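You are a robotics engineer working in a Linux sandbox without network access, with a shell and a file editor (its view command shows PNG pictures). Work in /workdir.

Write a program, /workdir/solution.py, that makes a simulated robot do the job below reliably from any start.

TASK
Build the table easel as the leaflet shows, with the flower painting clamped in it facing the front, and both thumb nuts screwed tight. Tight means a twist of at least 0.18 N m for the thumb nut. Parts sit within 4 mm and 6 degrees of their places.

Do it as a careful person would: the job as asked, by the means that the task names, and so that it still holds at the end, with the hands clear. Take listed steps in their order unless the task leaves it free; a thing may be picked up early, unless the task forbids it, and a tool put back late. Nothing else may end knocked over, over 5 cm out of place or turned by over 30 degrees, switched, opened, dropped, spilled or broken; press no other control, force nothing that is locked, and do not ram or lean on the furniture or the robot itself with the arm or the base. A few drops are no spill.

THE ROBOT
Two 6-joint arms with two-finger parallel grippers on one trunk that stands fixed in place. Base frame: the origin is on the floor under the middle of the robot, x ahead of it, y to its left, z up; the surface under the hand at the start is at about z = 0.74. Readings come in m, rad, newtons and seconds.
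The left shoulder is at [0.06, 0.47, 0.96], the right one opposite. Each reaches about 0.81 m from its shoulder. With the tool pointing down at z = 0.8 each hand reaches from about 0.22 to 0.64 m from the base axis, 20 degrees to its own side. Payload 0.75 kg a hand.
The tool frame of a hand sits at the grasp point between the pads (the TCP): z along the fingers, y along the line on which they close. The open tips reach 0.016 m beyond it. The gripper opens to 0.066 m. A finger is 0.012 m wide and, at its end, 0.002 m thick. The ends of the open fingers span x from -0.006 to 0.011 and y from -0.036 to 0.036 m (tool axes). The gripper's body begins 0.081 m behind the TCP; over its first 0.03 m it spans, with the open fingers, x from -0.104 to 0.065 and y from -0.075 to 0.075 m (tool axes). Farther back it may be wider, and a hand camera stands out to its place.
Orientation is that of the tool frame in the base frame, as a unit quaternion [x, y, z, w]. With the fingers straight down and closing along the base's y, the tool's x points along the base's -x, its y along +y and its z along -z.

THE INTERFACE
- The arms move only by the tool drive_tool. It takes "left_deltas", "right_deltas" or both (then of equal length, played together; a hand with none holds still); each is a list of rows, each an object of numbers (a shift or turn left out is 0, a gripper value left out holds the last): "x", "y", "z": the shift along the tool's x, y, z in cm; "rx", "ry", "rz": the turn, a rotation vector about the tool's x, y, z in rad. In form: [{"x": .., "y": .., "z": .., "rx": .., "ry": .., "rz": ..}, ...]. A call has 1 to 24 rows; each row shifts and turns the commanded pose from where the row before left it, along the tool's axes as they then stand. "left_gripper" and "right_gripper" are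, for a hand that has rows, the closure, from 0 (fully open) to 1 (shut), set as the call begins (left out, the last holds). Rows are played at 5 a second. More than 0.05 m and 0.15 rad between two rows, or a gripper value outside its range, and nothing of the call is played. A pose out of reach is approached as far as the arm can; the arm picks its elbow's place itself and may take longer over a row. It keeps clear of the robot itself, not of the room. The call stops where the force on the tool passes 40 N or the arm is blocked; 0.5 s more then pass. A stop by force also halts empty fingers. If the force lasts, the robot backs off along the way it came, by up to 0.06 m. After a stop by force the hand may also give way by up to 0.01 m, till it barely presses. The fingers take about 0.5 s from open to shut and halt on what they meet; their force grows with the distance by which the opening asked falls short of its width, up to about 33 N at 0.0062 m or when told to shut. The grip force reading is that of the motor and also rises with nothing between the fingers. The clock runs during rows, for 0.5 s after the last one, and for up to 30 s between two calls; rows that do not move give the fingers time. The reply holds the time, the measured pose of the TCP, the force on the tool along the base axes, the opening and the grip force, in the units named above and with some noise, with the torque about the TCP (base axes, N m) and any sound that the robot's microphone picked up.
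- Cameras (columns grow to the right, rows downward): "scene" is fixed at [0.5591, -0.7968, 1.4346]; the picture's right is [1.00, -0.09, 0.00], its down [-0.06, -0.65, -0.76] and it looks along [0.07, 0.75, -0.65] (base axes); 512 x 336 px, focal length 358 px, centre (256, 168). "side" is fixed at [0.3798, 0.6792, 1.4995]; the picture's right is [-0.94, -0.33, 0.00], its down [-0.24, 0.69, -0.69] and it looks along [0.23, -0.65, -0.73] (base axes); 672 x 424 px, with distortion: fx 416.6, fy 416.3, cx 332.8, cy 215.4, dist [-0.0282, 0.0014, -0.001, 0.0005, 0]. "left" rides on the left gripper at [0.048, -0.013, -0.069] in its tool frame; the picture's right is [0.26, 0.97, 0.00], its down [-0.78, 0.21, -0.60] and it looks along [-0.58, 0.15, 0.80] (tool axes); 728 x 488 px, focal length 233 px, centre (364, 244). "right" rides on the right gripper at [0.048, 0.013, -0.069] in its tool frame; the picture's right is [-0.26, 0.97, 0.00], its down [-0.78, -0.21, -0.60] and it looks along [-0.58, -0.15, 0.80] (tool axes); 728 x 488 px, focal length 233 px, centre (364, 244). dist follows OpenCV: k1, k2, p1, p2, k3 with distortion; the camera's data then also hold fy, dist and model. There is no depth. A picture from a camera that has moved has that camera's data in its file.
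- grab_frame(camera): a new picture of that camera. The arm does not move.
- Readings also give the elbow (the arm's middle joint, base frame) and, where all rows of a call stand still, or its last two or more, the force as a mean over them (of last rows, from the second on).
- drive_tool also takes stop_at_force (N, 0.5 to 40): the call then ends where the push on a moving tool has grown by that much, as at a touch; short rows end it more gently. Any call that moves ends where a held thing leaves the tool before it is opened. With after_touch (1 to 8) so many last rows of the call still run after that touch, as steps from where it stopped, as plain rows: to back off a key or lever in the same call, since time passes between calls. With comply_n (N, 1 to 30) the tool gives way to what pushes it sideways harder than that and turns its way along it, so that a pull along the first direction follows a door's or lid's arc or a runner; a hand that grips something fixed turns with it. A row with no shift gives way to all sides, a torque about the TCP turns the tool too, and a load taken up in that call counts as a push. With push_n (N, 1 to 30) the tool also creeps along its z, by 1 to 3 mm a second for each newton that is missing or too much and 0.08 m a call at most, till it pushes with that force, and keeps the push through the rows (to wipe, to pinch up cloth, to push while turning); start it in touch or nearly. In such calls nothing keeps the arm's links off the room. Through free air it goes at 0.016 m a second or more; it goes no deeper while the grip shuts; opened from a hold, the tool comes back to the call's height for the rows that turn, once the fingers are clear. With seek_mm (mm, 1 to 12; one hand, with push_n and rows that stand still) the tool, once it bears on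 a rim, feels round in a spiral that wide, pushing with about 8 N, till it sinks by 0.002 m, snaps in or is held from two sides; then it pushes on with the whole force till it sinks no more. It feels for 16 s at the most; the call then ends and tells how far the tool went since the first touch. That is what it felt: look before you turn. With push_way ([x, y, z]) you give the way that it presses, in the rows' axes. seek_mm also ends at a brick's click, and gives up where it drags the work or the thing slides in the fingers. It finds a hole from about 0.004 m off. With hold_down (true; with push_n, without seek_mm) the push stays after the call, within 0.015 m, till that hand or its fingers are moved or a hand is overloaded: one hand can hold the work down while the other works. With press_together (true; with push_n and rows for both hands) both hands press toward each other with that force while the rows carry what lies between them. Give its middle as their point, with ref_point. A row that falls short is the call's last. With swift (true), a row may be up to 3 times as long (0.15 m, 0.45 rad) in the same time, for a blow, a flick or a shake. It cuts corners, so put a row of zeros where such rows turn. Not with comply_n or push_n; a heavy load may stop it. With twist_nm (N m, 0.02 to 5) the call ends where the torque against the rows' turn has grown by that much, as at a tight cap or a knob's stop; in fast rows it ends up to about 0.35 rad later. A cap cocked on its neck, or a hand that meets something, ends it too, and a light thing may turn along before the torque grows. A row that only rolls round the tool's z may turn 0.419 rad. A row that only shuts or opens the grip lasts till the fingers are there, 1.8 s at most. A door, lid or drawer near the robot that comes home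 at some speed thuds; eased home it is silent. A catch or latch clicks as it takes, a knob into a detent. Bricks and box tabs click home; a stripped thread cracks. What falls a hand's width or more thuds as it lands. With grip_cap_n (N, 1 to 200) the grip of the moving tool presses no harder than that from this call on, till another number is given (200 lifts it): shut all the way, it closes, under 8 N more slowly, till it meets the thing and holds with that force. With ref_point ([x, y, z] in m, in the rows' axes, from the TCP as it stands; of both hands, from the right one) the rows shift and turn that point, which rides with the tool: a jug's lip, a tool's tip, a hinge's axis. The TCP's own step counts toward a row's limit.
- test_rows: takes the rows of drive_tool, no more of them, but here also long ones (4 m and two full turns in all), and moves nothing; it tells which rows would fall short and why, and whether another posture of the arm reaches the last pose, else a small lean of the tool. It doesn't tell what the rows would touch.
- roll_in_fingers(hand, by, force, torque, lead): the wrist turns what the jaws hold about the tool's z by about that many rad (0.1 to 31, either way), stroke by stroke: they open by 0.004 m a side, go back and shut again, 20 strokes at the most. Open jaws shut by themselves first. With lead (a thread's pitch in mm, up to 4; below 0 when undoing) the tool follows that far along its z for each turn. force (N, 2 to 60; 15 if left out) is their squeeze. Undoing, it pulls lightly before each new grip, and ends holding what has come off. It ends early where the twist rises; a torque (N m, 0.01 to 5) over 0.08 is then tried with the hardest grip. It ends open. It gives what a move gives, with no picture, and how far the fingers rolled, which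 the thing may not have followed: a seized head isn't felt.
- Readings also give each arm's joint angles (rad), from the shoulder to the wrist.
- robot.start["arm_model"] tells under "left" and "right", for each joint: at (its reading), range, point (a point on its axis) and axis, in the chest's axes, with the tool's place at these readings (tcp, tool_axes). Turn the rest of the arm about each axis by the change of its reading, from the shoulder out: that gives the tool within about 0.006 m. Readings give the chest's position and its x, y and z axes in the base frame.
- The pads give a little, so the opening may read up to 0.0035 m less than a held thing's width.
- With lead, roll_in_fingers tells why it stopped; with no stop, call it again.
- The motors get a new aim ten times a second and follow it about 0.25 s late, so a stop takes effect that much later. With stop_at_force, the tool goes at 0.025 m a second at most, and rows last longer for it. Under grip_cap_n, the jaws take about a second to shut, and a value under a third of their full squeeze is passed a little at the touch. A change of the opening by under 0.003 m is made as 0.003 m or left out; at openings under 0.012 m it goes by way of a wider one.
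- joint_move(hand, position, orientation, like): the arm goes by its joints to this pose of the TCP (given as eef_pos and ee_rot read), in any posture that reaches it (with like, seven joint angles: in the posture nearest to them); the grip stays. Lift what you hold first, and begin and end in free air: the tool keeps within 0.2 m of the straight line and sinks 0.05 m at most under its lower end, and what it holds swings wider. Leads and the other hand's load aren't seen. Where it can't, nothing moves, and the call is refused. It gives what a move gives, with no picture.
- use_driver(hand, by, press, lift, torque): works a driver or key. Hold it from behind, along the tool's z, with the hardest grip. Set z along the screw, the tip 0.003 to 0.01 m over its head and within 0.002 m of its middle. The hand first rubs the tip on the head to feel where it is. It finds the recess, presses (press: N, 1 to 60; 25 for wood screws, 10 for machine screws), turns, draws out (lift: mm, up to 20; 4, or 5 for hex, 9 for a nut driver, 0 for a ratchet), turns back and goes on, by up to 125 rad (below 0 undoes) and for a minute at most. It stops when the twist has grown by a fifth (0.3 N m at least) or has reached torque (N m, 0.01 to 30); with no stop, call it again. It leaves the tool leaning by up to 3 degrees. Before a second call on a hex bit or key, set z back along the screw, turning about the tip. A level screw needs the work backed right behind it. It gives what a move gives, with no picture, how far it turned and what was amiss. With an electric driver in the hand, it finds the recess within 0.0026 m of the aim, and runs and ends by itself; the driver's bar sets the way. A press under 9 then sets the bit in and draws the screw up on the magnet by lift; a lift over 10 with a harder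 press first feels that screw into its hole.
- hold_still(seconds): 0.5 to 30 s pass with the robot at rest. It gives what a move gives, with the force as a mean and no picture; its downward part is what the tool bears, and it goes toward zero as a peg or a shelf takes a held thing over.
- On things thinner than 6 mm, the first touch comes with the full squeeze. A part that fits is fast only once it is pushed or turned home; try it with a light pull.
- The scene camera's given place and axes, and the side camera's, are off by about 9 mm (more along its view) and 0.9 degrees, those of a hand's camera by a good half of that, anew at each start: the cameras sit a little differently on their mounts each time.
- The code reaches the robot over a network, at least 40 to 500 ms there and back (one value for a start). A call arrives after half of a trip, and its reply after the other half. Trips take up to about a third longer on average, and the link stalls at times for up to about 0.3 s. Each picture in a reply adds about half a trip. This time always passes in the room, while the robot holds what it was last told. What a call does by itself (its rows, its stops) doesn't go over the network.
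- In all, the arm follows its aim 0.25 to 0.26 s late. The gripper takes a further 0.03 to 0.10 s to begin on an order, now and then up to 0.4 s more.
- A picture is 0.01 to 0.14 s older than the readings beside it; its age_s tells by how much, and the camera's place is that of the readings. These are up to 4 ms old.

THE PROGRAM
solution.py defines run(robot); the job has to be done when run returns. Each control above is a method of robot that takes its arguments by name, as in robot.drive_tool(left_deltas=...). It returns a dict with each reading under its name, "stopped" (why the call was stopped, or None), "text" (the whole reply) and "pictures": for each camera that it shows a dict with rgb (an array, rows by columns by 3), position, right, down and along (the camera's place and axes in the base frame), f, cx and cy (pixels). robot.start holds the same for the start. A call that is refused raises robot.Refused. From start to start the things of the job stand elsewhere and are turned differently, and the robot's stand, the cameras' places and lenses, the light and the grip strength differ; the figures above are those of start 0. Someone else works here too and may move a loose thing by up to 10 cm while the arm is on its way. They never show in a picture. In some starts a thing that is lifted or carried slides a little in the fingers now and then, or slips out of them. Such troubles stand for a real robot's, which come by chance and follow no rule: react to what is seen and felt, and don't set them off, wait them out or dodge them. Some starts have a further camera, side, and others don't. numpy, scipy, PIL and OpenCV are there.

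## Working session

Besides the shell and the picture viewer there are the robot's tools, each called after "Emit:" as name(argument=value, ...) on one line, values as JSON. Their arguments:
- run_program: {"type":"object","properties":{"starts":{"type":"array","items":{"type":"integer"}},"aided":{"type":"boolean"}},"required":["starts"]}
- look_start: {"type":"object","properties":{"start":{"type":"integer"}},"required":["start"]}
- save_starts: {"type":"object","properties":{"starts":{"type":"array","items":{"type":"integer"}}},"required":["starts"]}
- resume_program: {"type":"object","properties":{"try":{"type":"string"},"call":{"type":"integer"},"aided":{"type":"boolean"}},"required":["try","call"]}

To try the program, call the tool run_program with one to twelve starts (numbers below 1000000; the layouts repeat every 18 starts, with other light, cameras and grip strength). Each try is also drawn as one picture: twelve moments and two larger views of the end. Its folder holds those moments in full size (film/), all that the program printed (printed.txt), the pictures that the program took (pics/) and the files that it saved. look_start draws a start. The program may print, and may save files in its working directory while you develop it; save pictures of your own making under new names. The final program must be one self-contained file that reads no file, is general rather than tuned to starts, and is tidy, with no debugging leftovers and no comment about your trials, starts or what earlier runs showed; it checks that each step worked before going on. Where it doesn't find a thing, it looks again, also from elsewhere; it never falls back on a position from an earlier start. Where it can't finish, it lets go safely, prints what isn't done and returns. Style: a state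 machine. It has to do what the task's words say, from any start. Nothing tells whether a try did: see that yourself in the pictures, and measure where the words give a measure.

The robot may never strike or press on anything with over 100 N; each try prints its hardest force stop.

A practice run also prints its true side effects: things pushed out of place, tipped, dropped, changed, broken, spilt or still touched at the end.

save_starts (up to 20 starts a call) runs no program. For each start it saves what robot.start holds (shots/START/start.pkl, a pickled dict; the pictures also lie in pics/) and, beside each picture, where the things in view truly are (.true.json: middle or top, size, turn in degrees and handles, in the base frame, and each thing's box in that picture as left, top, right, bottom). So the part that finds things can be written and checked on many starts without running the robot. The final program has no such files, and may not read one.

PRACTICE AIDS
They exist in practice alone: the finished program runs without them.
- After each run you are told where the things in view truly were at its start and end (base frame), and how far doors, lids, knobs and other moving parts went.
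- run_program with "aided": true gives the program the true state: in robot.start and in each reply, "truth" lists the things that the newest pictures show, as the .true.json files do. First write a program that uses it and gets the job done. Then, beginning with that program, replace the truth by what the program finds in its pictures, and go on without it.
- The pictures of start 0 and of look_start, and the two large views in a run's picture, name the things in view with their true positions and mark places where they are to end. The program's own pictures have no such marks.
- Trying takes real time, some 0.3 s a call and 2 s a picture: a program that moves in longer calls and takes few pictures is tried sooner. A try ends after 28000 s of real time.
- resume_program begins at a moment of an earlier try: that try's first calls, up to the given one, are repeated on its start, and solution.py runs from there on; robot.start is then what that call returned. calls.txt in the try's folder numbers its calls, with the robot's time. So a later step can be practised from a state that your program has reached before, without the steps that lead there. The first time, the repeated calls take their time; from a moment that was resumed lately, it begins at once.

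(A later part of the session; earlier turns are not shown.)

```bash
cd /workdir; cat src/m_job.py
```

```text
# ---------------------------------------------------------------- states: the job as a whole

class Job(Fastening):
    """The state machine. A state that meets trouble is followed by recover, and too much of it by give_up."""

    def __init__(self, robot):
        super().__init__(robot)
        world = self.world
        self.steps = [(world.uprights, 1), (world.uprights, -1), (world.pins, 1), (world.pins, -1), ([world.ledge], 0),
                      ([world.painting], 0), ([world.clamp], 0), ([world.rail], 0), (world.nuts, 1), (world.nuts, -1)]
        self.state, self.failed, self.arm, self.part, self.side = 'survey', None, self.left, None, 0
        self.troubles = self.setbacks = self.lost = self.regrasps = self.draws = self.pokes = self.all_pokes = 0
        self.views, self.sought, self.tight = [], [], []
        self.engaged = self.second = self.stopover = self.inspected = False
        self.twist, self.aside, self.counter, self.wound = np.eye(4), np.eye(4), np.zeros(3), 0.0

    def step(self):
        try:
            self.state = getattr(self, self.state)()
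        except Exception as trouble:
            print(f'{self.state}: {trouble}')
            log('TROUBLE', trouble if isinstance(trouble, Trouble) else traceback.format_exc())  # dev
            self.failed, self.troubles, self.setbacks = self.state, self.troubles + 1, self.setbacks + 1
            self.state = 'recover' if self.troubles < 9 and self.setbacks < 30 else 'give_up'

    def survey(self):
        world, views = self.world, self.calibrate()
        for arm in self.arms:
            side = np.sign(arm.chain.shoulder[1])
            spot = square(world.base.T[:3, 3] + [-0.04, 0.28 * side, 0], 0.13)
            for toward in ([-0.35, 0.45 * side, 1], [-0.35, -0.35 * side, 1], [-0.7, 0, 1]):
                views.append(self.look(arm, spot, 0.3, toward, 0.2, floor=TABLE_Z + 0.17))
            self.park(arm)
        world.home, self.views = world.base.T, [view for view in views if view]
        world.edge = world.home[0, 3] - 0.19
        self.account(self.views, 0.04)
        log('found', ' '.join('%s%d' % (p.name[:2], 100 * p.worth if p.T is not None else 0) for p in world.parts))  # dev
        return 'choose'

    def seek(self):
        """Look for what is missing where the cameras have looked least, farther and farther off."""
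        world, self.lost = self.world, self.lost + 1
        part = next(p for p in world.parts if p.T is None)
        if self.lost > 20:
            print(f'The {part.name} is nowhere to be found.')
            return 'give_up'
        margin = 0.04 if self.lost < 4 and part.last is None else 0.14
        if part.last is not None and self.lost < 5:
            area = around(part.last, 0.02 + 0.03 * self.lost)
        else:
            area = around(world.worktop(), margin if world.boards[0].T is not None else 0.3)
        twins = [p.middle() for p in world.known() if p.name == part.name and not p.built]
        likely = [part.last] * (part.last is not None) + twins + [world.home[:3, 3]]
        spots = [p for p in part.hunches if all(norm((p - done)[:2]) > 0.04 for done in self.sought)]
        area &= world.table() & (AREA[..., 0] < 0.7)
        spot = spots[0] if spots and self.lost % 3 else blind_spot(self.views, area, likely[0])
        self.sought.append(spot)
        arm, tall = self.nearest(spot), world.painting.T is None
        self.park(arm.other)
        views = self.look_down(arm, spot, 0.07, 0.27 if tall else 0.2, 2, 0.16 if tall else 0.1)
        for other in [p for p in world.known() if self.failed and p not in world.easel() and not p.lodged]:
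            before = other.T
            if other in world.boards:
                if judge(other, views, world, (6, 6, 1, 0.5, 0.5, 2)) < 0.6:
                    other.T = before
            elif sum(shown(view, other, world) > 0.8 for view in views) > 1:
                if judge(other, views, world, (3, 3, 2, 2, 2, 2)) < 0.35:
                    other.lose()
        self.views = views + self.views[:24]
        self.account(self.views, margin)
        if part.T is None and part not in world.boards:  # older views may be out of date
            hunches = part.hunches
            search(part, views, world, world.table() & around(spot, 0.08), least=0.7)
            part.hunches += hunches
        log('seek', part.name, spot / MM, ' '.join('%s%d' % (p.name[:2], 100 * p.worth if p.T is not None else 0) for p in world.parts if not p.built))  # dev
        snap('seek', views, world)  # dev
        return 'choose'

    def stand(self):
        """Where the base is to stand: nearer and turned toward the right arm, as far as the other things allow."""
        world, centre = self.world, pose((BASE.low + BASE.high) / 2)
        home, options = world.home @ centre, []
        wanted = np.clip(([0.52, 0.02, 0] - home[:3, 3]) * [1, 0.4, 0], [-0.038, -0.022, 0], [0, 0.022, 0])
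        for x, y, angle in np.mgrid[-40:1:5, -36:37:4, 22:-1:-2].reshape(3, -1).T:
            if np.hypot(x, y) <= 40:
                shift = np.array([x, y, 0]) * MM
                options.append((norm((shift - wanted) * [1, 0.5, 0]) / (8 * MM) + (22 - angle) / 4,
                                nudged(home, np.r_[shift, 0, 0, angle * DEG]) @ inv(centre)))
        room = min(6 * MM, world.room(world.base, world.base.T))
        for _, goal in sorted(options, key=lambda o: o[0]):
            if all(world.room(world.base, nudged(world.base.T, gap(goal, world.base.T) * k)) >= room for k in (1, 0.6, 0.3)):
                return goal
        return world.home

    def base_astray(self, limits=(45 * MM, 27 * DEG)):
        centre = pose((BASE.low + BASE.high) / 2)
        d = gap(self.world.base.T @ centre, self.world.home @ centre)
        return norm(d[:2]) > limits[0] or abs(d[5]) > limits[1]

    def best_drag(self, goal):
        """The cost, arm and grasp with which the base is best slid to a goal."""
        base, options, best = self.world.base, [], (np.inf, None, None)
        path, holds = [nudged(base.T, gap(goal, base.T) * k) for k in np.linspace(0, 1, 5)], grasps(base, base.leans)
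        for arm in self.arms:
            tools, costs = ways_to(arm, base, path, [g.T for g in holds], False)
            for k, grasp in enumerate(holds):
                fault = abs(grasp.T[2, 2] + 0.7) + abs(grasp.lean) / 6 + 0.3 * self.troubles * self.dice.random()
                options.append((fault + costs[k, 0], fault, arm, grasp, tools[k], costs[k]))
        for bound, fault, arm, grasp, tools, costs in sorted(options, key=lambda o: o[0]):
            if bound < best[0]:
                best = min(best, (fault + roomiest(arm, base, grasp, tools, costs, True)[0], arm, grasp), key=lambda b: b[0])
        return best

    def draw_base(self):
        """Slide the base a little way over the table, so that both arms reach all of the easel."""
        world, base, stand, options = self.world, self.world.base, self.stand(), []
        for share in (1, 0.5, 0):
            goal = nudged(base.T, gap(stand, base.T) * [1, 1, 1, 1, 1, share])
            cost, arm, grasp = self.best_drag(goal)
            options.append((cost + 6 * (1 - share), goal, arm, grasp))
        cost, goal, arm, self.grasp = min(options, key=lambda o: o[0])
        if cost == np.inf:
            raise Trouble('no hand can take hold of the base')
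        log('drag', arm.side, mm(self.grasp.T), mm(inv(world.home) @ goal))  # dev
        self.arm, self.part = arm, base
        self.park(arm.other)
        self.reach(arm, base, self.grasp, 1)
        self.shut(arm, base, self.grasp)
        lead = np.zeros(6)
        for stage in range(7):
            d = gap(goal, base.T) * [1, 1, 0, 0, 0, 1]
            if norm(d[:2]) < 3 * MM and abs(d[5]) < 1.5 * DEG:
                break
            lead[:2] += 0.5 * d[:2] * (stage > 0) * min(1, 8 * MM / norm(d[:2]))
            arm.slide(nudged(base.T, np.repeat([0.8, 0.6], 3) * d + lead) @ inv(arm.grip), 4 * MM, False, base.T[:3, 3])
            log('dragged', mm(inv(world.home) @ base.T))  # dev
        arm.follow([arm.q], False)
        world.rebuild()
        self.let_go(arm, base, 20 * MM)
        self.find_easel(arm)
        d = gap(stand, base.T)
        self.draws += 1 if self.draws or norm(d[:2]) < 8 * MM and abs(d[5]) < 4 * DEG else 0.5
        self.park(arm)
        return 'choose'

    def choose(self):
        """Decide what comes next."""
        world = self.world
        if any(p.T is None for p in world.parts):
            return 'seek'
        if self.draws < 1 or self.draws < 5 and self.base_astray():
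            return 'draw_base'
        loose = [nut for nut in world.nuts if nut.built and nut not in self.tight]
        due = self.pins_due(0.5) if self.part in world.pins or self.pins_due() else []
        due = self.pins_due(0.35) if self.inspected else due
        if due or loose:
            self.part = (due + loose)[0]
            return 'see_pin' if due else 'grip_nut'
        if not self.steps:
            return 'finish' if self.inspected else 'inspect'
        parts, self.side = self.steps[0]
        parts = [p for p in parts if p.lodged] or [p for p in parts if not p.built]
        cost, best, self.part = min(((*self.direct_plan(p), p) for p in parts), key=lambda p: p[0])
        self.arm = best[0] if best else self.nearest(self.part.middle())
        if not self.part.sure:
            return 'spot'
        other = self.stopover_plan(self.part) if cost > 4 and not self.part.lodged else (np.inf, None)
        self.stopover = other[0] + 3 * (1 + self.regrasps) < cost
        if min(cost, other[0]) == np.inf or self.regrasps > 12:
            self.part.sure = False
            raise Trouble(f'no arm can bring the {self.part.name} to its place')
        self.arm, self.grasp, pick, _ = other[1] if self.stopover else best
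        self.part.T = self.part.T @ self.part.alike[pick]
        log('plan', self.part.name, self.arm.side, cost, other[0], self.grasp.lean, apply(self.grasp.T, PADS) / MM, (self.part.T @ self.grasp.T)[:3, :3].T.ravel())  # dev
        return 'take'

    def inspect(self):
        """A last look at the whole easel. The pins are seen to after it."""
        views = self.face(self.world.painting)
        for part in [p for p in self.world.easel()[1:] if p not in self.world.pins]:
            match, error = self.locate(part, views)
            if match > 0.45 and np.any(np.abs(error) > [4, 4, 4, 6, 6, 6]):
                print(f'The {part.name} is not quite in its place.')
        snap('inspect', views, self.world)  # dev
        for pin in self.world.pins:
            pin.seen = -np.inf
        self.inspected = True
        return 'choose'

    def finish(self):
        for arm in self.arms:
            self.park(arm)
        print('The easel is built and both thumb nuts are tight.')
        return None

    def recover(self):
        """Get the hand free, and learn what the trouble has changed."""
        world, arm, part, held = self.world, self.arm, self.part, self.arm.held
        for each in self.arms:
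            each.claim = []
        if world.home is None:
            return 'survey'
        if held and held is not world.base and arm.opening >= 0.6 * arm.span:
            if self.engaged and self.failed == 'recover':
                return 'release'
            if self.engaged:
                self.withdraw()
            if self.failed in ('align', 'enter', 'insert') and self.troubles % 2 and self.firm(arm):
                self.park(arm)
                self.note_easel(arm.other)
                return 'carry'
            return 'set_down'
        self.views, self.sought, self.lost = [], [], 0
        if held or arm.clearance(arm.q, other=False)[0] < 15 * MM:
            self.let_go(arm, part, 12 * MM if held or arm.opening > 5 * MM or not part.built else 0)
        if self.engaged:
            return 'check'
        if held and held is not world.base:
            held.lose()
        self.park(arm)
        if self.failed not in ('spot', 'take', 'seek', 'choose'):
            self.park(arm.other)
            self.note_easel(arm)
        return 'choose'

    def give_up(self):
        """Put down what is held, clear the hands and say what is left."""
        def unload():
            if self.arm.held and self.arm.held is not self.world.base and not self.engaged:
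                self.set_down()

        for action in (unload, lambda: self.let_go(self.arm, self.part), lambda: self.park(self.arm),
                       lambda: self.park(self.arm.other)):
            try:
                action()
            except Exception as trouble:
                print(f'give_up: {trouble}')
        left = [f'place the {parts[0].name}' for parts, _ in self.steps] + ['tighten a thumb nut'] * (2 - len(self.tight))
        print('Not done:', ', '.join(left or ['the last check']))
        return None


def run(robot):
    job = Job(robot)
    while job.state:
        job.step()
```

```bash
cd /workdir; grep -n "==\|TROUBLE\|STOP" runs/058_start310/log.txt | sed -n 1,80p | cut -c1-200; ls runs/058_start310 | grep -v cp_ | tr '\n' ' '
```

```text
1:[0] == survey0 t=0
80:[61] == choose0 t=191
81:[61] == draw_base0 t=191
96:[83] == choose0 t=275
97:[83] == spot0 t=275
99:[88] == choose0 t=285
101:[88] == take0 t=285
109:[103] == carry0 t=309
113:[110] == align0 t=336
116:[120] == enter0 t=344
123:[127] == insert0 t=352
136:[141] == release0 t=368
137:[143] == check0 t=372
139:[150] == choose1 t=392
140:[150] == spot1 t=392
142:[155] == choose1 t=402
144:[155] == take1 t=402
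152:[168] == carry1 t=428
156:[174] == align1 t=454
159:[183] == enter1 t=461
172:[197] == insert1 t=478
184:[210] == release1 t=493
185:[212] == check1 t=497
187:[220] == choose2 t=522
188:[220] == spot2 t=522
190:[225] == choose2 t=536
192:[225] == take2 t=536
199:[237] == carry2 t=564
203:[243] == align2 t=585
206:[250] == enter2 t=590
213:[257] == insert2 t=598
220:[266] == release2 t=609
221:[268] == check2 t=613
223:[274] == choose3 t=631
224:[274] == see_pin3 t=631
227:[279] == choose3 t=652
228:[279] == spot3 t=652
230:[286] == choose3 t=670
232:[286] == take3 t=670
239:[296] == carry3 t=698
243:[303] == align3 t=722
247:[312] == enter3 t=730
255:[320] == insert3 t=739
264:[331] == release3 t=752
265:[333] == check3 t=756
267:[340] == choose4 t=778
268:[340] == see_pin4 t=778
271:[345] == choose4 t=795
272:[345] == see_pin4 t=795
275:[350] == choose4 t=815
276:[350] == spot4 t=815
278:[356] == choose4 t=827
280:[356] == take4 t=827
288:[371] == carry4 t=859
292:[378] == align4 t=891
301:[396] == enter4 t=910
361:[470] == insert4 t=991
387:[498] STOP drive_tool stopped in row 2 (left hand): the arm was blocked (forearm on something outside); the commanded pose is now the measured one
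418:[531] TROUBLE the ledge sticks 110 mm short of its place
419:[531] == recover4 t=1057
442:[558] TROUBLE the base is not to be seen
443:[559] == recover4 t=1125
444:[559] == set_down4 t=1125
447:[566] STOP drive_tool stopped in row 7 (left hand): the held thing left the tool; the commanded pose is now the measured one
448:[566] TROUBLE the ledge has left the fingers
449:[566] == recover4 t=1162
456:[577] TROUBLE the base is not to be seen
457:[578] == recover4 t=1196
464:[586] TROUBLE the base is not to be seen
465:[587] == recover4 t=1230
472:[595] TROUBLE the base is not to be seen
473:[596] == recover4 t=1266
480:[605] TROUBLE the base is not to be seen
481:[606] == recover4 t=1301
488:[615] TROUBLE the base is not to be seen
489:[616] == recover4 t=1335
496:[624] TROUBLE the base is not to be seen
497:[624] == give_up4 t=1369
0065_reach.jpg 0067_reach.jpg 0087_spot.jpg 0091_reach.jpg 0094_reach.jpg 0112_see.jpg 0119_see.jpg 0127_see.jpg 0136_see.jpg 0145_check.jpg 0154_spot.jpg 0159_reach.jpg 0162_reach.jpg 0176_see.jpg 0182_see.jpg 0197_see.jpg 0205_see.jpg 0214_check.jpg 0224_spot.jpg 0228_reach.jpg 0231_reach.jpg 0245_see.jpg 0249_see.jpg 0257_see.jpg 0263_see.jpg 0270_check.jpg 0277_pin.jpg 0285_spot.jpg 0290_reach.jpg 0292_reach.jpg 0305_see.jpg 0311_see.jpg 0320_see.jpg 0327_see.jpg 0335_check.jpg 0343_pin.jpg 0348_pin.jpg 0355_spot.jpg 0360_reach.jpg 0364_reach.jpg 0380_see.jpg 0383_see.jpg 0389_see.jpg 0395_see.jpg 0408_see.jpg 0420_see.jpg 0428_see.jpg 0431_see.jpg 0440_see.jpg 0449_see.jpg 0452_see.jpg 0462_see.jpg 0470_see.jpg 0488_see.jpg 0497_see.jpg 0506_see.jpg 0515_see.jpg 0529_see.jpg 0533_see.jpg calls.txt film film.png log.txt pics printed.txt replies.pkl solution.py 
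```

```bash
cd /workdir; cat src/j_hands.py src/h_look.py src/f_parts.py
```

```text
# ---------------------------------------------------------------- taking and placing

class Hands(Eyes):
    """Grasps parts and brings them home, with the other hand's camera as a second eye."""

    def reach(self, arm, part, grasp, doubt):
        """Bring the open hand round a part, looking on the way."""
        out = way_out(arm, part.T @ grasp.T, gape(grasp))[0]
        arm.set_jaws(gape(grasp))
        arm.travel(arm.chain.solve(shifted(part.T @ grasp.T, out))[0])
        for share, sigma in ((0.5, (3, 3, 1.2, 1, 1, doubt)), (0.0, (1.5, 1.5, 0.8, 0.7, 0.7, 1))):
            before = part.middle()  # dev
            view = arm.view()
            match = confirm(part, view, self.world, sigma)
            log('reach', part.name, round(match, 2), (part.middle() - before) / MM, gap(shifted(part.T @ grasp.T, out * (1 if share else 0.5)), arm.T) / UNITS)  # dev
            snap('reach', [view], self.world, 2, at=part.T @ grasp.T @ [*PADS, 1], half=150)  # dev
            if match < 0.4:
                raise Trouble(f'the {part.name} is no longer where it was')
            goal = shifted(part.T @ grasp.T, out * share)
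            arm.slide(goal, 6 * MM)
            arm.settle(goal, (1.5, 1.5) if share else (1.2, 0.8, 1.0, 1.5, 1.5, 1.5))
        log('at grasp', gap(goal, arm.T) / UNITS)  # dev

    def shut(self, arm, part, grasp, **options):
        arm.set_jaws(0, 6, **options)
        log('shut', arm.opening / MM, self.robot.last[arm.side + '_grip_force'])  # dev
        if not -5 * MM < arm.opening - grasp.width < (4 + abs(grasp.lean) / 2) * MM:
            raise Trouble(f'the fingers shut to {arm.opening / MM:.0f} mm on the {part.name}')
        arm.hold(part)

    def in_fingers(self, arm, doubt=1.0):
        """The slack of a held part: the fingers centre it between them, but it may slide and swing there."""
        pads, part = arm.T @ pose(PADS), arm.held
        spot = apply(inv(part.T), pads[:3, 3])
        if len(part.alike) > 2:
            across, middle = unit(part.T[:3, :3].T @ pads[:3, 1] * [1, 1, 0]), np.zeros(3)
        else:
            across, middle = self.grasp.seated[:3, 1], apply(self.grasp.seated, PADS)
        centred = pose(spot + across * ((middle - spot) @ across), part.T[:3, :3].T @ pads[:3, :3])
        centred[:3, :3] = rot(np.cross(centred[:3, 1], across)) @ centred[:3, :3]
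        return Slack([part], (doubt, 0.3, doubt, 1.2, 2 * doubt, 1.0), pads, pads @ inv(centred))

    def find_in_fingers(self, arm, views):
        """Fit the held part where it was, and where a wide search puts it; keep the clearly better of the two."""
        part, known, results = arm.held, self.world.known(), []
        margin = 0.04 if len(views) > 1 and not self.side else 0.12
        for doubt, enough in ((1, 1 - 2 * margin), (4, 0.5), (10, 0)):
            if doubt > 1:
                part.T = results[0][1]
                hunt(views, self.in_fingers(arm, doubt), known)
            share, points = fit(views, [part], [self.in_fingers(arm, 1)] + jitter(views, 1), known)[part]
            results.append((share - margin * len(results), part.T))
            if max(r[0] for r in results) > enough:
                break
        before = arm.grip  # dev
        share, part.T = max(results, key=lambda r: r[0])
        arm.hold(part)
        log('hold', [round(float(r[0]), 2) for r in results], points, mm(pose(-PADS) @ arm.grip @ inv(before) @ pose(PADS)))  # dev
        return share

    def firm(self, arm):
        """Whether the finger tips still bear well within the held part's outline."""
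        shape, tips = arm.held.shape, np.array([apply(T, PADS) for T in (inv(arm.grip), self.grasp.seated)])
        now, meant = np.minimum(tips - shape.low, shape.high - tips)[:, np.abs(arm.grip[1, :3]) < 0.8].min(1)
        return now > 0.3 * meant

    def let_go(self, arm, part, extra=8 * MM):
        arm.hold(None)
        arm.set_jaws(min(arm.opening + extra, FULL_OPENING), grip_cap_n=NO_CAP)
        out = way_out(arm, arm.T, arm.opening, [part])[0]
        arm.slide(shifted(arm.T, Z * 30 * MM if out is None else out), 5 * MM)

    def watch(self, arm, views, doubt=1.0, unsure=None):
        """Fit the easel and the held part in pictures, this hand's first. Gives the share of each one's edges found."""
        part, world = arm.held, self.world
        slacks = world.easel_slacks(doubt, unsure) + [Slack([v], (2, 0.4)) for v in views[1:]]
        slacks += [self.in_fingers(arm, doubt)] if part else []
        shares = fit(views, world.easel() + [part] * bool(part), slacks, world.known(), (7, 5, 3, 2, 2))
        if part:
            wanted = 0.45 * (len(part.alike) <= 2) if doubt <= 1 else 0.6 if self.side else 0.9
            if shares[part][0] < wanted:
                shares[part] = self.find_in_fingers(arm, views), shares[part][1]
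        arm.hold(part)
        return shares

    def locate(self, part, views):
        """Fit a built part with little trust in its place. Gives how well it matches, and its error in mm and degrees."""
        share, points = self.watch(views[0].arm, views, 1.0, part)[part]
        error = gap(inv(self.world.place(part, part.side, part.out)) @ part.T @ inv(part.twist), np.eye(4))
        error[2] += part.out
        match = share * min(1, 0.3 + filled(part, views, self.world))
        log('locate', part.name, part.side, match, points, error / UNITS)  # dev
        return match, error / UNITS * [1, 1, 1, 1, 1, len(part.alike) <= 2]

    def second_eye(self, arm, point, axis):
        """Take the other hand's camera to see a point from across this hand's line of sight."""
        other = arm.other
        sight = unit((arm.T @ arm.mount)[:3, 3] - point)
        home = unit((other.chain.shoulder - point) * [1, 1, 0])
        across = unit(np.cross(axis, sight))
        across *= np.sign(across @ home)
        toward = unit(across + 0.7 * home + 0.5 * axis + 0.25 * Z)
        points = point + 4 * MM * np.array([[0, 0, 0], across, -across, axis, 3 * axis])
        return any(self.look(other, points, distance, toward, spread, but=[arm.held], floor=TABLE_Z + 0.07)
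                   for distance, spread in ((0.13, 0.6), (0.18, 0.7), (0.26, 0.8)))


# ---------------------------------------------------------------- looking

def square(middle, half):
    return middle + half * np.array([[0, 0, 0], [1, 1, 0], [1, -1, 0], [-1, 1, 0], [-1, -1, 0]])


class Eyes:
    """Takes the hand cameras to where they see something."""

    def __init__(self, robot):
        self.robot, self.world = robot, World()
        self.arms = self.left, self.right = [Arm(side, robot, self.world) for side in ('left', 'right')]
        self.left.other, self.right.other = self.right, self.left
        self.dice = np.random.default_rng(0)

    def vantages(self, arm, points, distance, toward, spread, cost=None, room=20 * MM, but=(), floor=0.0):
        """Joint angles from which the camera sees points past its fingers, the best first."""
        points, count, dice = np.atleast_2d(points), 4000, self.dice
        ways = unit(unit(toward) + spread * dice.normal(size=(count, 3)) * dice.random((count, 1)))
        across = unit(np.cross(ways, dice.normal(size=(count, 3))))
        spots = about(0, -dice.uniform(0.2, 0.6, count)) @ about(1, dice.normal(0, 0.12, count))
        ranges = distance * dice.uniform(0.9, 1.4, count)
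        cameras = np.tile(np.eye(4), (count, 1, 1))
        cameras[:, :3, :3] = np.stack([across, np.cross(-ways, across), -ways], axis=-1) @ spots
        cameras[:, :3, 3] = points.mean(0) + ways * ranges[:, None]
        tools = cameras @ inv(arm.mount)
        Q, margin = arm.chain.solve(tools)
        lens = arm.lens
        pixels = lens.project((points - cameras[:, None, :3, 3]) @ cameras[:, :3, :3])[0]
        fingers = cover(lens, [(b.T, s) for b in arm.gripper(inv(arm.mount))[:2] for s in b.shape.solids], 21)
        hidden = ~lens.inside(pixels, 25) | (sample(fingers.astype(np.uint8), pixels) > 0)
        costs = (1 - ways @ unit(toward)) * 3 / max(spread, 0.3) + 2 * ranges / distance + 4 * hidden.mean(1)
        costs += 0.25 * np.linalg.norm((Q - arm.q) * [1.5, 1.5, 1.5, 1, 1, 0.6], axis=1) if cost is None else cost(Q)
        order = [k for k in np.argsort(costs) if margin[k] > 0.08 and tools[k, 2, 3] > floor]
        bodies = [b for b in self.world.known() + arm.other.gripper(arm.other.T) if b not in but]
        for k in order[:400]:
            sight = points - cameras[k, :3, 3]
            free = cast(bodies, cameras[k, :3, 3], unit(sight))[0] > np.linalg.norm(sight, axis=1) - 10 * MM
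            if free.mean() > 0.74 and arm.clearance(Q[k])[0] >= room:
                yield Q[k]

    def look(self, arm, *wishes, **more):
        """A view from the best vantage that has a free way to it, or None."""
        for q in islice(self.vantages(arm, *wishes, **more), 3):
            corners = arm.route(q)
            if corners:
                arm.travel(q, corners)
                return arm.view()
        return None

    def park(self, arm):
        """Take an arm out of the other one's way, with an empty hand wide open."""
        if norm(arm.rest - arm.q) > 0.1:
            arm.travel(arm.rest)
        if not arm.held and arm.opening < FULL_OPENING - 5 * MM:
            arm.set_jaws(FULL_OPENING)

    def varied_views(self, arm, point, distance, count, earlier=(), floor=0.0):
        """Views of a point from postures as unlike each other as can be."""
        views = list(earlier)
        for _ in range(count):
            taken = np.array([v.reading for v in views] + [arm.reading])

            def sameness(Q):
                return -2.0 * np.minimum(cdist(Q * [2, 2, 2, 1, 1, 0.7], taken * [2, 2, 2, 1, 1, 0.7]).min(1), 1.6)

            toward = Z + 0.6 * unit((arm.chain.shoulder - point) * [1, 1, 0])
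            view = self.look(arm, square(point, 0.08), distance, toward, 0.8, sameness, but=[self.world.base],
                             floor=floor)
            views += [view] if view else []
        return views[len(earlier):]

    def update(self, views):
        for view in views:
            view.T = view.arm.chain.tool(view.reading + view.arm.offset) @ view.arm.mount
            view.riders, view.gain = view.arm.gripper(inv(view.arm.mount))[:2], view.arm.gain
            view.__dict__.pop('image', None)

    def sight_base(self, view, doubt):
        """The camera's pose in the base's frame, with its spread, or None."""
        base, rest = self.world.base, self.world.base.T
        hunt([view], Slack([base], doubt, view.T), [base])
        slack = Slack([base], (15, 5), view.T)
        share, points = fit([view], [base], [slack], self.world.known(), (12, 8, 6, 4, 3, 2))[base]
        seen, base.T = inv(base.T) @ view.T, rest
        return (view, seen, slack.spread) if share > 0.6 and points > 60 else None

    def calibrate(self):
        """Find the base, and from it and the fingers where the cameras and the hands truly are."""
        base, views, mounts = self.world.base, [], {}
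        for arm in self.arms:
            self.park(arm)
        for middle in ([0.52, 0, TABLE_Z], [0.55, 0.15, TABLE_Z], [0.55, -0.15, TABLE_Z]):
            for arm in self.arms:
                views += self.varied_views(arm, np.array(middle), 0.32, 3, floor=TABLE_Z + 0.2)
                self.park(arm)
                own = [v for v in views if v.arm is arm]
                arm.gain = white_balance(own)
                self.update(own)
                mounts[arm] = fit_mount(arm, own)
                arm.mount = mounts[arm][0]
            self.update(views)
            if any(search(base, [view], self.world, around(np.array(middle), 0.4)) for view in views[::-1]):
                break
        else:
            raise Trouble('the base is nowhere in view')
        self.world.lay(base, base.middle()[:2], about(2, heading(base.T[:3, 0])))
        for doubt in ((6, 2.5), (3, 0.8), None, (2, 0.5)):
            if doubt is None:
                for arm in self.arms:
                    views += self.varied_views(arm, base.middle(), 0.24, 3, [v for v in views if v.arm is arm],
                                               floor=TABLE_Z + 0.15)
                    self.park(arm)
                continue
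            sightings = [s for s in (self.sight_base(view, doubt) for view in views) if s]
            errors = calibrate(self.arms, mounts, sightings, base)
            self.update(views)
        for arm in self.arms:
            if sum(s[0].arm is arm and error < 6 for s, error in zip(sightings, errors)) < 3:
                raise Trouble(f'the {arm.side} camera\'s views of the base do not agree')
        return views

    def nearest(self, point):
        return min(self.arms, key=lambda arm: norm(arm.chain.shoulder - point))

    def look_down(self, arm, point, half, distance, count=2, floor=0.075, but=()):
        """Views of a patch from above, from different sides."""
        back = unit((arm.chain.shoulder - point) * [1, 1, 0])
        aside = self.dice.uniform(0.6, 1.3) * self.dice.choice([-1, 1])
        views = [self.look(arm, square(point, half), distance, Z + 0.6 * about(2, angle) @ back, 0.3, but=but,
                           floor=TABLE_Z + floor) for angle in (aside, -aside, 0)[:count]]
        return [view for view in views if view]

    def account(self, views, margin):
        """Search the views for what is missing, within a margin of the kit and of where it last was."""
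        world, painting, board = self.world, self.world.painting, self.world.boards[1]
        reach = np.min([np.linalg.norm(AREA - arm.chain.shoulder[:2], axis=-1) for arm in self.arms], axis=0) < 0.72
        for part in [p for p in world.parts[1:] if p.T is None]:
            large = part.last is None and (part is painting or part in world.boards)
            area = around(np.vstack([world.worktop()] + [part.last] * (part.last is not None)), 0.35 if large else margin)
            least = 0.35 if part in world.boards else 0.5 if margin < 0.06 else 0.6
            if not search(part, views, world, world.table() & reach & area, part.T, least) and large:
                return
            if part is painting and part.T is not None:
                if painted(part, -1, views, world) is False or painted(part, 1, views, world):
                    part.T = part.T @ turn(Z, np.pi)
                if large and board.T is None:
                    board.T = part.T @ inv(IN_HOLDER)

    def sight_easel(self, view):
        """Fit the easel in a view, from where it was and after a wider search. Gives the share of its edges found."""
        world, results = self.world, []
        for doubt in (0, 2, 4):
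            if doubt:
                hunt([view], world.easel_slacks(doubt)[0], world.known())
            shares = fit([view], world.easel(), world.easel_slacks(2), world.known(), (7, 5, 3, 2, 2))
            results.append((overall(shares), [p.T for p in world.easel()]))
            if results[-1][0] > 0.75:
                break
        log('sight', [round(float(r[0]), 2) for r in results])  # dev
        share, poses = max(results, key=lambda r: r[0])
        for part, T in zip(world.easel(), poses):
            part.T = T
        return share

    def find_easel(self, arm):
        """Look at the base and set the easel's pose. Gives how far that has changed, as a step in the room."""
        world, base, before = self.world, self.world.base, self.world.base.T
        for attempt in range(3):
            spot = apply(before, [-0.02, 0, 0.03])
            toward = Z - before[:3, 0] * 0.8 + 0.4 * unit(arm.chain.shoulder - spot) + 0.2 * self.dice.normal(size=3)
            view = self.look(arm, square(spot, 0.07), 0.22 + 0.05 * attempt, toward, 0.3, but=world.easel(),
                             floor=TABLE_Z + 0.13)
            for wide in (False, True) if view else ():
                if wide:
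                    base.T = None
                    world.rebuild()
                    if not search(base, [view], world, around(spot, 0.15)):
                        continue
                    world.lay(base, base.middle()[:2], about(2, heading(base.T[:3, 0])))
                    world.rebuild()
                if self.sight_easel(view) > 0.5:
                    log('easel', mm(base.T), mm(inv(before) @ base.T))  # dev
                    return base.T @ inv(before)
            base.T = before
            world.rebuild()
        raise Trouble('the base is not to be seen')


# ---------------------------------------------------------------- the kit (mm; x to the back, y to the left, z up)

SPAN = 60  # from the easel's middle to each upright
FOOT = 8.2  # the height of a socket's floor


def slotted(x, half_length, z, hole, middle=0):
    """A bar along y with a rectangular hole for each upright."""
    near, far = max(x[0], middle - hole[0]), middle + hole[0]
    inner, outer = SPAN - hole[1], SPAN + hole[1]
    sides = [box(part, (-half_length, half_length), z) for part in ((x[0], near), (far, x[1])) if part[0] < part[1]]
    return sides + [box((near, far), y, z) for y in ((-half_length, -outer), (-inner, inner), (outer, half_length))]


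BASE = Shape([box((-75, 65), (-100, 100), (0, 21))] + slotted((-20, 20), 100, (21, 51), (7.15, 11.15)))
UPRIGHT = Shape([stack([(0, 5.04, 9.04), (3, 6.84, 10.84), (225.3, 6.84, 10.84), (232, 3.44, 7.34)]),
                 rod([(232, 2.8), (253.5, 2.8), (255, 1.6)], STEEL),
                 rod([(-6.86, 2.9), (6.86, 2.9)], HOLE, (0, 67), axis=0)])
PIN = Shape([rod([(0, 1.5), (2.5, 2.6), (18, 2.6)], STEEL), rod([(18, 6.5), (32.4, 6.5), (34, 5.3)], RED)], 0.5 * MM)
LEDGE = Shape(slotted((-33, 18), 105, (0, 14), (7.45, 11.45)) + slotted((-6, 18), 105, (14, 26), (7.45, 11.45))
              + [box((-33, -24.5), (-105, 105), (14, 26))])
PAINTING = Shape([box((-7.5, 7.5), (-85, 85), (0, 120), WHITE)])
CLAMP = Shape(slotted((-33, 18), 83, (6, 18), (7.4, 11.4)) + slotted((-5.8, 18), 83, (0, 6), (7.4, 11.4))
              + [box((-33, -28.2), (-83, 83), (0, 6))])
RAIL = Shape([box((-11, 11), (-83, 83), (0, 14))]
             + [rod([(-0.02, 3.3), (14.02, 3.3)], HOLE, (0, s * SPAN)) for s in (-1, 1)])
NUT = Shape([rod([(0, 12.7), (1.5, 14.3), (14.3, 14.3), (17, 11.7)], KNOB, sides=32),
             rod([(-0.02, 3), (1, 3)], HOLE)], 0.5 * MM)
UPRIGHT_BOARD = Shape([box((-100, 100), (-140, 140), (0, 8), BOARD), box((-85, -45), (25, 135), (8, 28))]
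                      + [box((-15, 95), (y - 5, y + 5), (8, 16)) for y in (-70, 90)])
RAIL_BOARD = Shape([box((-122, 122), (-115, 115), (0, 8), BOARD)]
                   + [box((x - 4, x + 4), (y - 8, y + 8), (8, 26)) for x in (92.5, 117.5) for y in (-60, 60)])
IN_HOLDER = pose(np.array([105, 0, 8]) * MM)  # the painting on the rail board

PLAY = {UPRIGHT: (0.2, 0.2, 0.2, 0.3, 0.3, 0.5), PIN: (0.5, 0.5, 1, 1.5, 1.5, 0.5), LEDGE: (0.3, 0.3, 0.7, 0.5, 1.5, 0.3),
        PAINTING: (1, 2, 0.7, 0.5, 1, 0.5), CLAMP: (0.25, 0.25, 1, 0.5, 1.5, 0.3), RAIL: (0.25, 0.25, 0.3, 0.3, 1, 0.3),
        NUT: (0.5, 0.5, 0.7, 1, 1, 0.5)}  # of each built part in its place, in mm and degrees
FLAT, ON_FRONT, ON_SIDE, OVERTURNED = np.eye(4), turn(Y, np.pi / 2), turn(X, np.pi / 2), turn(Y, np.pi)


def spins(count):
    return [turn(Z, 2 * np.pi * k / count) for k in range(count)]


def grips(points, closing, width, middle=0, axis=1):
    """Places for the fingers; one is the poorer the farther it lies from the middle of the part's long axis."""
    return [(point, closing, width, abs(point[axis] - middle) / 60) for point in points]


class Fit:
    """How a part goes home, in mm.

    Short of home by way it is clear of everything, at mouth it must be within gate of its line, and once it is depth
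    farther in it is guided. The hand's aim may lead it by push. It cannot be pushed farther than to seat,
    and may be let go once it is near that.
    """

    def __init__(self, way, mouth, depth, gate, push, seat=0, near=2.5):
        self.way, self.mouth, self.depth, self.gate, self.push = np.array([way, mouth, depth, gate, push]) * MM
        self.seat, self.near = seat * MM, near * MM


class Part(Body):
    """A thing of the job: what it looks like, how it can lie, where it can be held and which turns leave it alike.

    Once built it sits on a side of the easel, still out from home, and twisted by one of those turns.
    A loose part may be sure (just seen from nearby), lodged (stuck on its way home) or lost (last is where it was).
    """

    def __init__(self, name, shape, material, rests, grips=(), alike=spins(1), fit=None):
        super().__init__(name, shape)
        self.material, self.rests, self.grips, self.alike = material, rests, grips, np.array(alike)
        self.leans = (0,) if len(alike) > 2 else (0, -4, 4, -8, 8, -12, 12, -16, 16)
        self.halves = 1 if shape in (RAIL, PAINTING) else 2
        self.fit, self.built, self.side, self.out, self.twist = fit, False, 0, 0.0, np.eye(4)
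        self.play = PLAY.get(shape)
        self.sure, self.lodged, self.last, self.origin, self.hunches, self.seen = False, False, None, None, [], -np.inf

    def lose(self):
        self.last = self.last if self.T is None else self.middle()
        self.T, self.built, self.sure, self.lodged = None, False, False, False

    def radius(self):
        return norm(self.shape.high - self.shape.low) / 2


class World:
    def __init__(self):
        self.base = Part('base', BASE, WOOD, [FLAT], grips([(0, y, 38) for y in (-84, -35, 0, 35, 84)], X, 40))
        self.boards = [Part('upright board', UPRIGHT_BOARD, BOARD, [FLAT]),
                       Part('rail board', RAIL_BOARD, BOARD, [FLAT])]
        holds = [hold for closing, width in ((Y, 22), (X, 14))
                 for hold in grips([(0, 0, z) for z in (110, 130, 150, 170)], closing, width, 120, 2)]
        self.uprights = [Part('upright', UPRIGHT, WOOD, [ON_FRONT, ON_SIDE], holds, spins(2), Fit(43, 43, 5, 1.2, 12))
                         for _ in range(2)]
        self.pins = [Part('stop pin', PIN, RED, [ON_FRONT, FLAT, OVERTURNED], grips([(0, 0, 27)], Y, 13), spins(36),
                          Fit(18, 18, 3, 1.0, 3, near=8)) for _ in range(2)]
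        holds = grips([(-7.5, y, 14) for y in (-92, -84, 0, 84, 92)], X, 51)
        self.ledge = Part('ledge', LEDGE, WOOD, [FLAT], holds, fit=Fit(182.5, 159.5, 8, 2.5, 8))
        holds = grips([(0, y, 105) for y in (0, 25, -25, 38, -38, 80, -80)], X, 15)
        self.painting = Part('painting', PAINTING, WHITE, [FLAT], holds, fit=Fit(12, 12, 4, 2.0, 5))
        holds = grips([(-7.5, y, 11) for y in range(-75, 76, 15)], X, 51)
        self.clamp = Part('clamp', CLAMP, WOOD, [FLAT], holds, fit=Fit(54.5, 31.5, 8, 2.5, 8))
        holds = grips([(0, y, 10) for y in range(-75, 76, 15)], X, 22)
        self.rail = Part('head rail', RAIL, WOOD, [FLAT], holds, spins(2), Fit(23, 23, 4, 1.3, 6))
        holds = grips([(0, 0, 11), (0, 0, 6)], Y, 28.4, 11, 2)
        self.nuts = [Part('thumb nut', NUT, KNOB, [FLAT, ON_FRONT], holds, spins(36), Fit(9, 9, 1, 1.0, 3, seat=6.2))
                     for _ in range(2)]
        self.parts = [self.base, self.painting, self.boards[0], self.ledge, self.clamp, *self.uprights, self.rail,
                      self.boards[1], *self.pins, *self.nuts]
        self.home = None  # the base's pose at the start
        self.edge = None  # the x of the table's near edge

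    def worktop(self):
        """Corners of the part of the table that the kit takes up."""
        return np.vstack([apply(self.home, BASE.corners)] + [b.corners() for b in self.boards if b.T is not None])

    def table(self):
        return AREA[..., 0] > self.edge + 0.01

    def easel(self):
        return [self.base] + [p for p in self.parts if p.built]

    def rebuild(self):
        """Put the built parts where the base's pose says."""
        for part in sorted(self.easel()[1:], key=lambda p: p not in self.uprights):
            part.T = None if self.base.T is None else self.place(part, part.side, part.out) @ part.twist

    def easel_slacks(self, doubt, unsure=None):
        """The easel may shift on the table, its frame may lean in the sockets, and each part has play in its place."""
        base, easel, lean = self.base, self.easel(), np.eye(4)
        flat = pose([*base.T[:2, 3], TABLE_Z], about(2, heading(base.T[:3, 0])))
        slacks = [Slack(easel, (2 * doubt, 2 * doubt, 1.5, 0.3, 0.3, doubt), anchor=flat)]
        if self.ledge.built:
            frame = self.between_uprights(20)
            lean = frame @ inv(base.T @ pose(Z * (FOOT + 20) * MM))
            slacks.append(Slack(easel[1:], (0.2, 0.2, 0.2, 0.6, 0.6, 0.5), frame, inv(lean) @ easel[1].T))
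        for part in easel[1:]:
            play = (1.5, 1.5, 5, 2, 2, 2) if part is unsure else part.play
            if part in self.uprights and self.clamp.built:
                play = (0.1, 0.1, 0.2, 0.05, 0.15, 0.5)
            home = self.place(part, part.side, part.out) @ part.twist
            slacks.append(Slack([part], play, part.T @ inv(part.twist), lean @ home if part in self.uprights else home))
        return slacks

    def known(self):
        return [p for p in self.parts if p.T is not None]

    def overlaps(self, part):
        """Whether the part's middle lies within another thing."""
        return any(p.shape.distance(apply(inv(p.T), [part.middle()]))[0] < -1 * MM
                   for p in self.known() if p is not part)

    def room(self, part, T):
        """The least distance from a part at pose T to the loose things."""
        return min((min(p.shape.distance(apply(inv(p.T) @ T, part.shape.hull)).min(),
                        part.shape.distance(apply(inv(T) @ p.T, p.shape.hull)).min())
                    for p in self.known() if p is not part and not p.built), default=1.0)

    def floor(self, points, but):
        """The height of what lies under some points."""
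        above = points.mean(0) + 10 * Z
        below = [p for p in self.known() if p is not but and p.T[2, 3] < TABLE_Z + 0.04]
        return max(TABLE_Z, above[2] - cast(below, above, unit(points - above))[0].min())

    def lay(self, part, xy, R):
        """Set a part's pose to rest, turned by R, with its middle over xy."""
        part.T = pose(R=R)
        part.T = shifted(part.T, np.r_[xy, 0] - part.middle())
        long = np.linalg.svd(part.shape.corners - part.shape.corners.mean(0))[2][0]
        line = part.middle() + np.linspace(-0.4, 0.4, 41)[:, None] * (R @ long) * np.ptp(part.shape.corners @ long)
        floor = TABLE_Z if part is self.base or part in self.boards else self.floor(line, part)
        part.T = shifted(part.T, Z * (floor - part.corners()[:, 2].min()))

    def between_uprights(self, height):
        """The frame midway between the uprights, so many mm above their feet."""
        a, b = sorted((apply(u.T, Z * height * MM) for u in self.uprights), key=lambda p: p @ self.base.T[:3, 1])
        y = unit(b - a)
        x = unit(np.cross(y, sum(u.T[:3, 2] for u in self.uprights)))
        return pose((a + b) / 2, np.column_stack([x, y, np.cross(x, y)]))

    def upright_at(self, side):
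        """The pose of the built upright on one side (1 left, -1 right), with its x to the back."""
        T = max((u.T for u in self.uprights if u.built), key=lambda T: side * T[:3, 3] @ self.base.T[:3, 1])
        return T @ turn(Z, np.pi * (T[:3, 0] @ self.base.T[:3, 0] < 0))

    def place(self, part, side, out=0.0):
        """A part's pose when it is still out (in m) short of home on its way in."""
        if part in self.uprights:
            return self.base.T @ pose(np.array([0, side * SPAN, FOOT]) * MM + Z * out)
        if part in self.pins:
            return self.upright_at(side) @ pose(np.array([11, 0, 67]) * MM - X * out, about(1, -np.pi / 2))
        if part in self.nuts:
            return self.upright_at(side) @ pose(Z * (246 * MM + out))
        if part is self.painting:
            high = out / MM  # it comes from the front, and its foot slides down the uprights into the channel
            back, tilt = 0.5 * ramp(high, 3, 9) - 2 * max(high - 19, 0) - 14.4, 0.7 + 1.8 * ramp(high, 0, 8)
            return self.between_uprights(86.6 + high) @ pose(X * back * MM, about(1, -tilt * DEG))
        return self.between_uprights({self.ledge: 72.5, self.clamp: 200.5, self.rail: 232}[part] + out / MM)
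```

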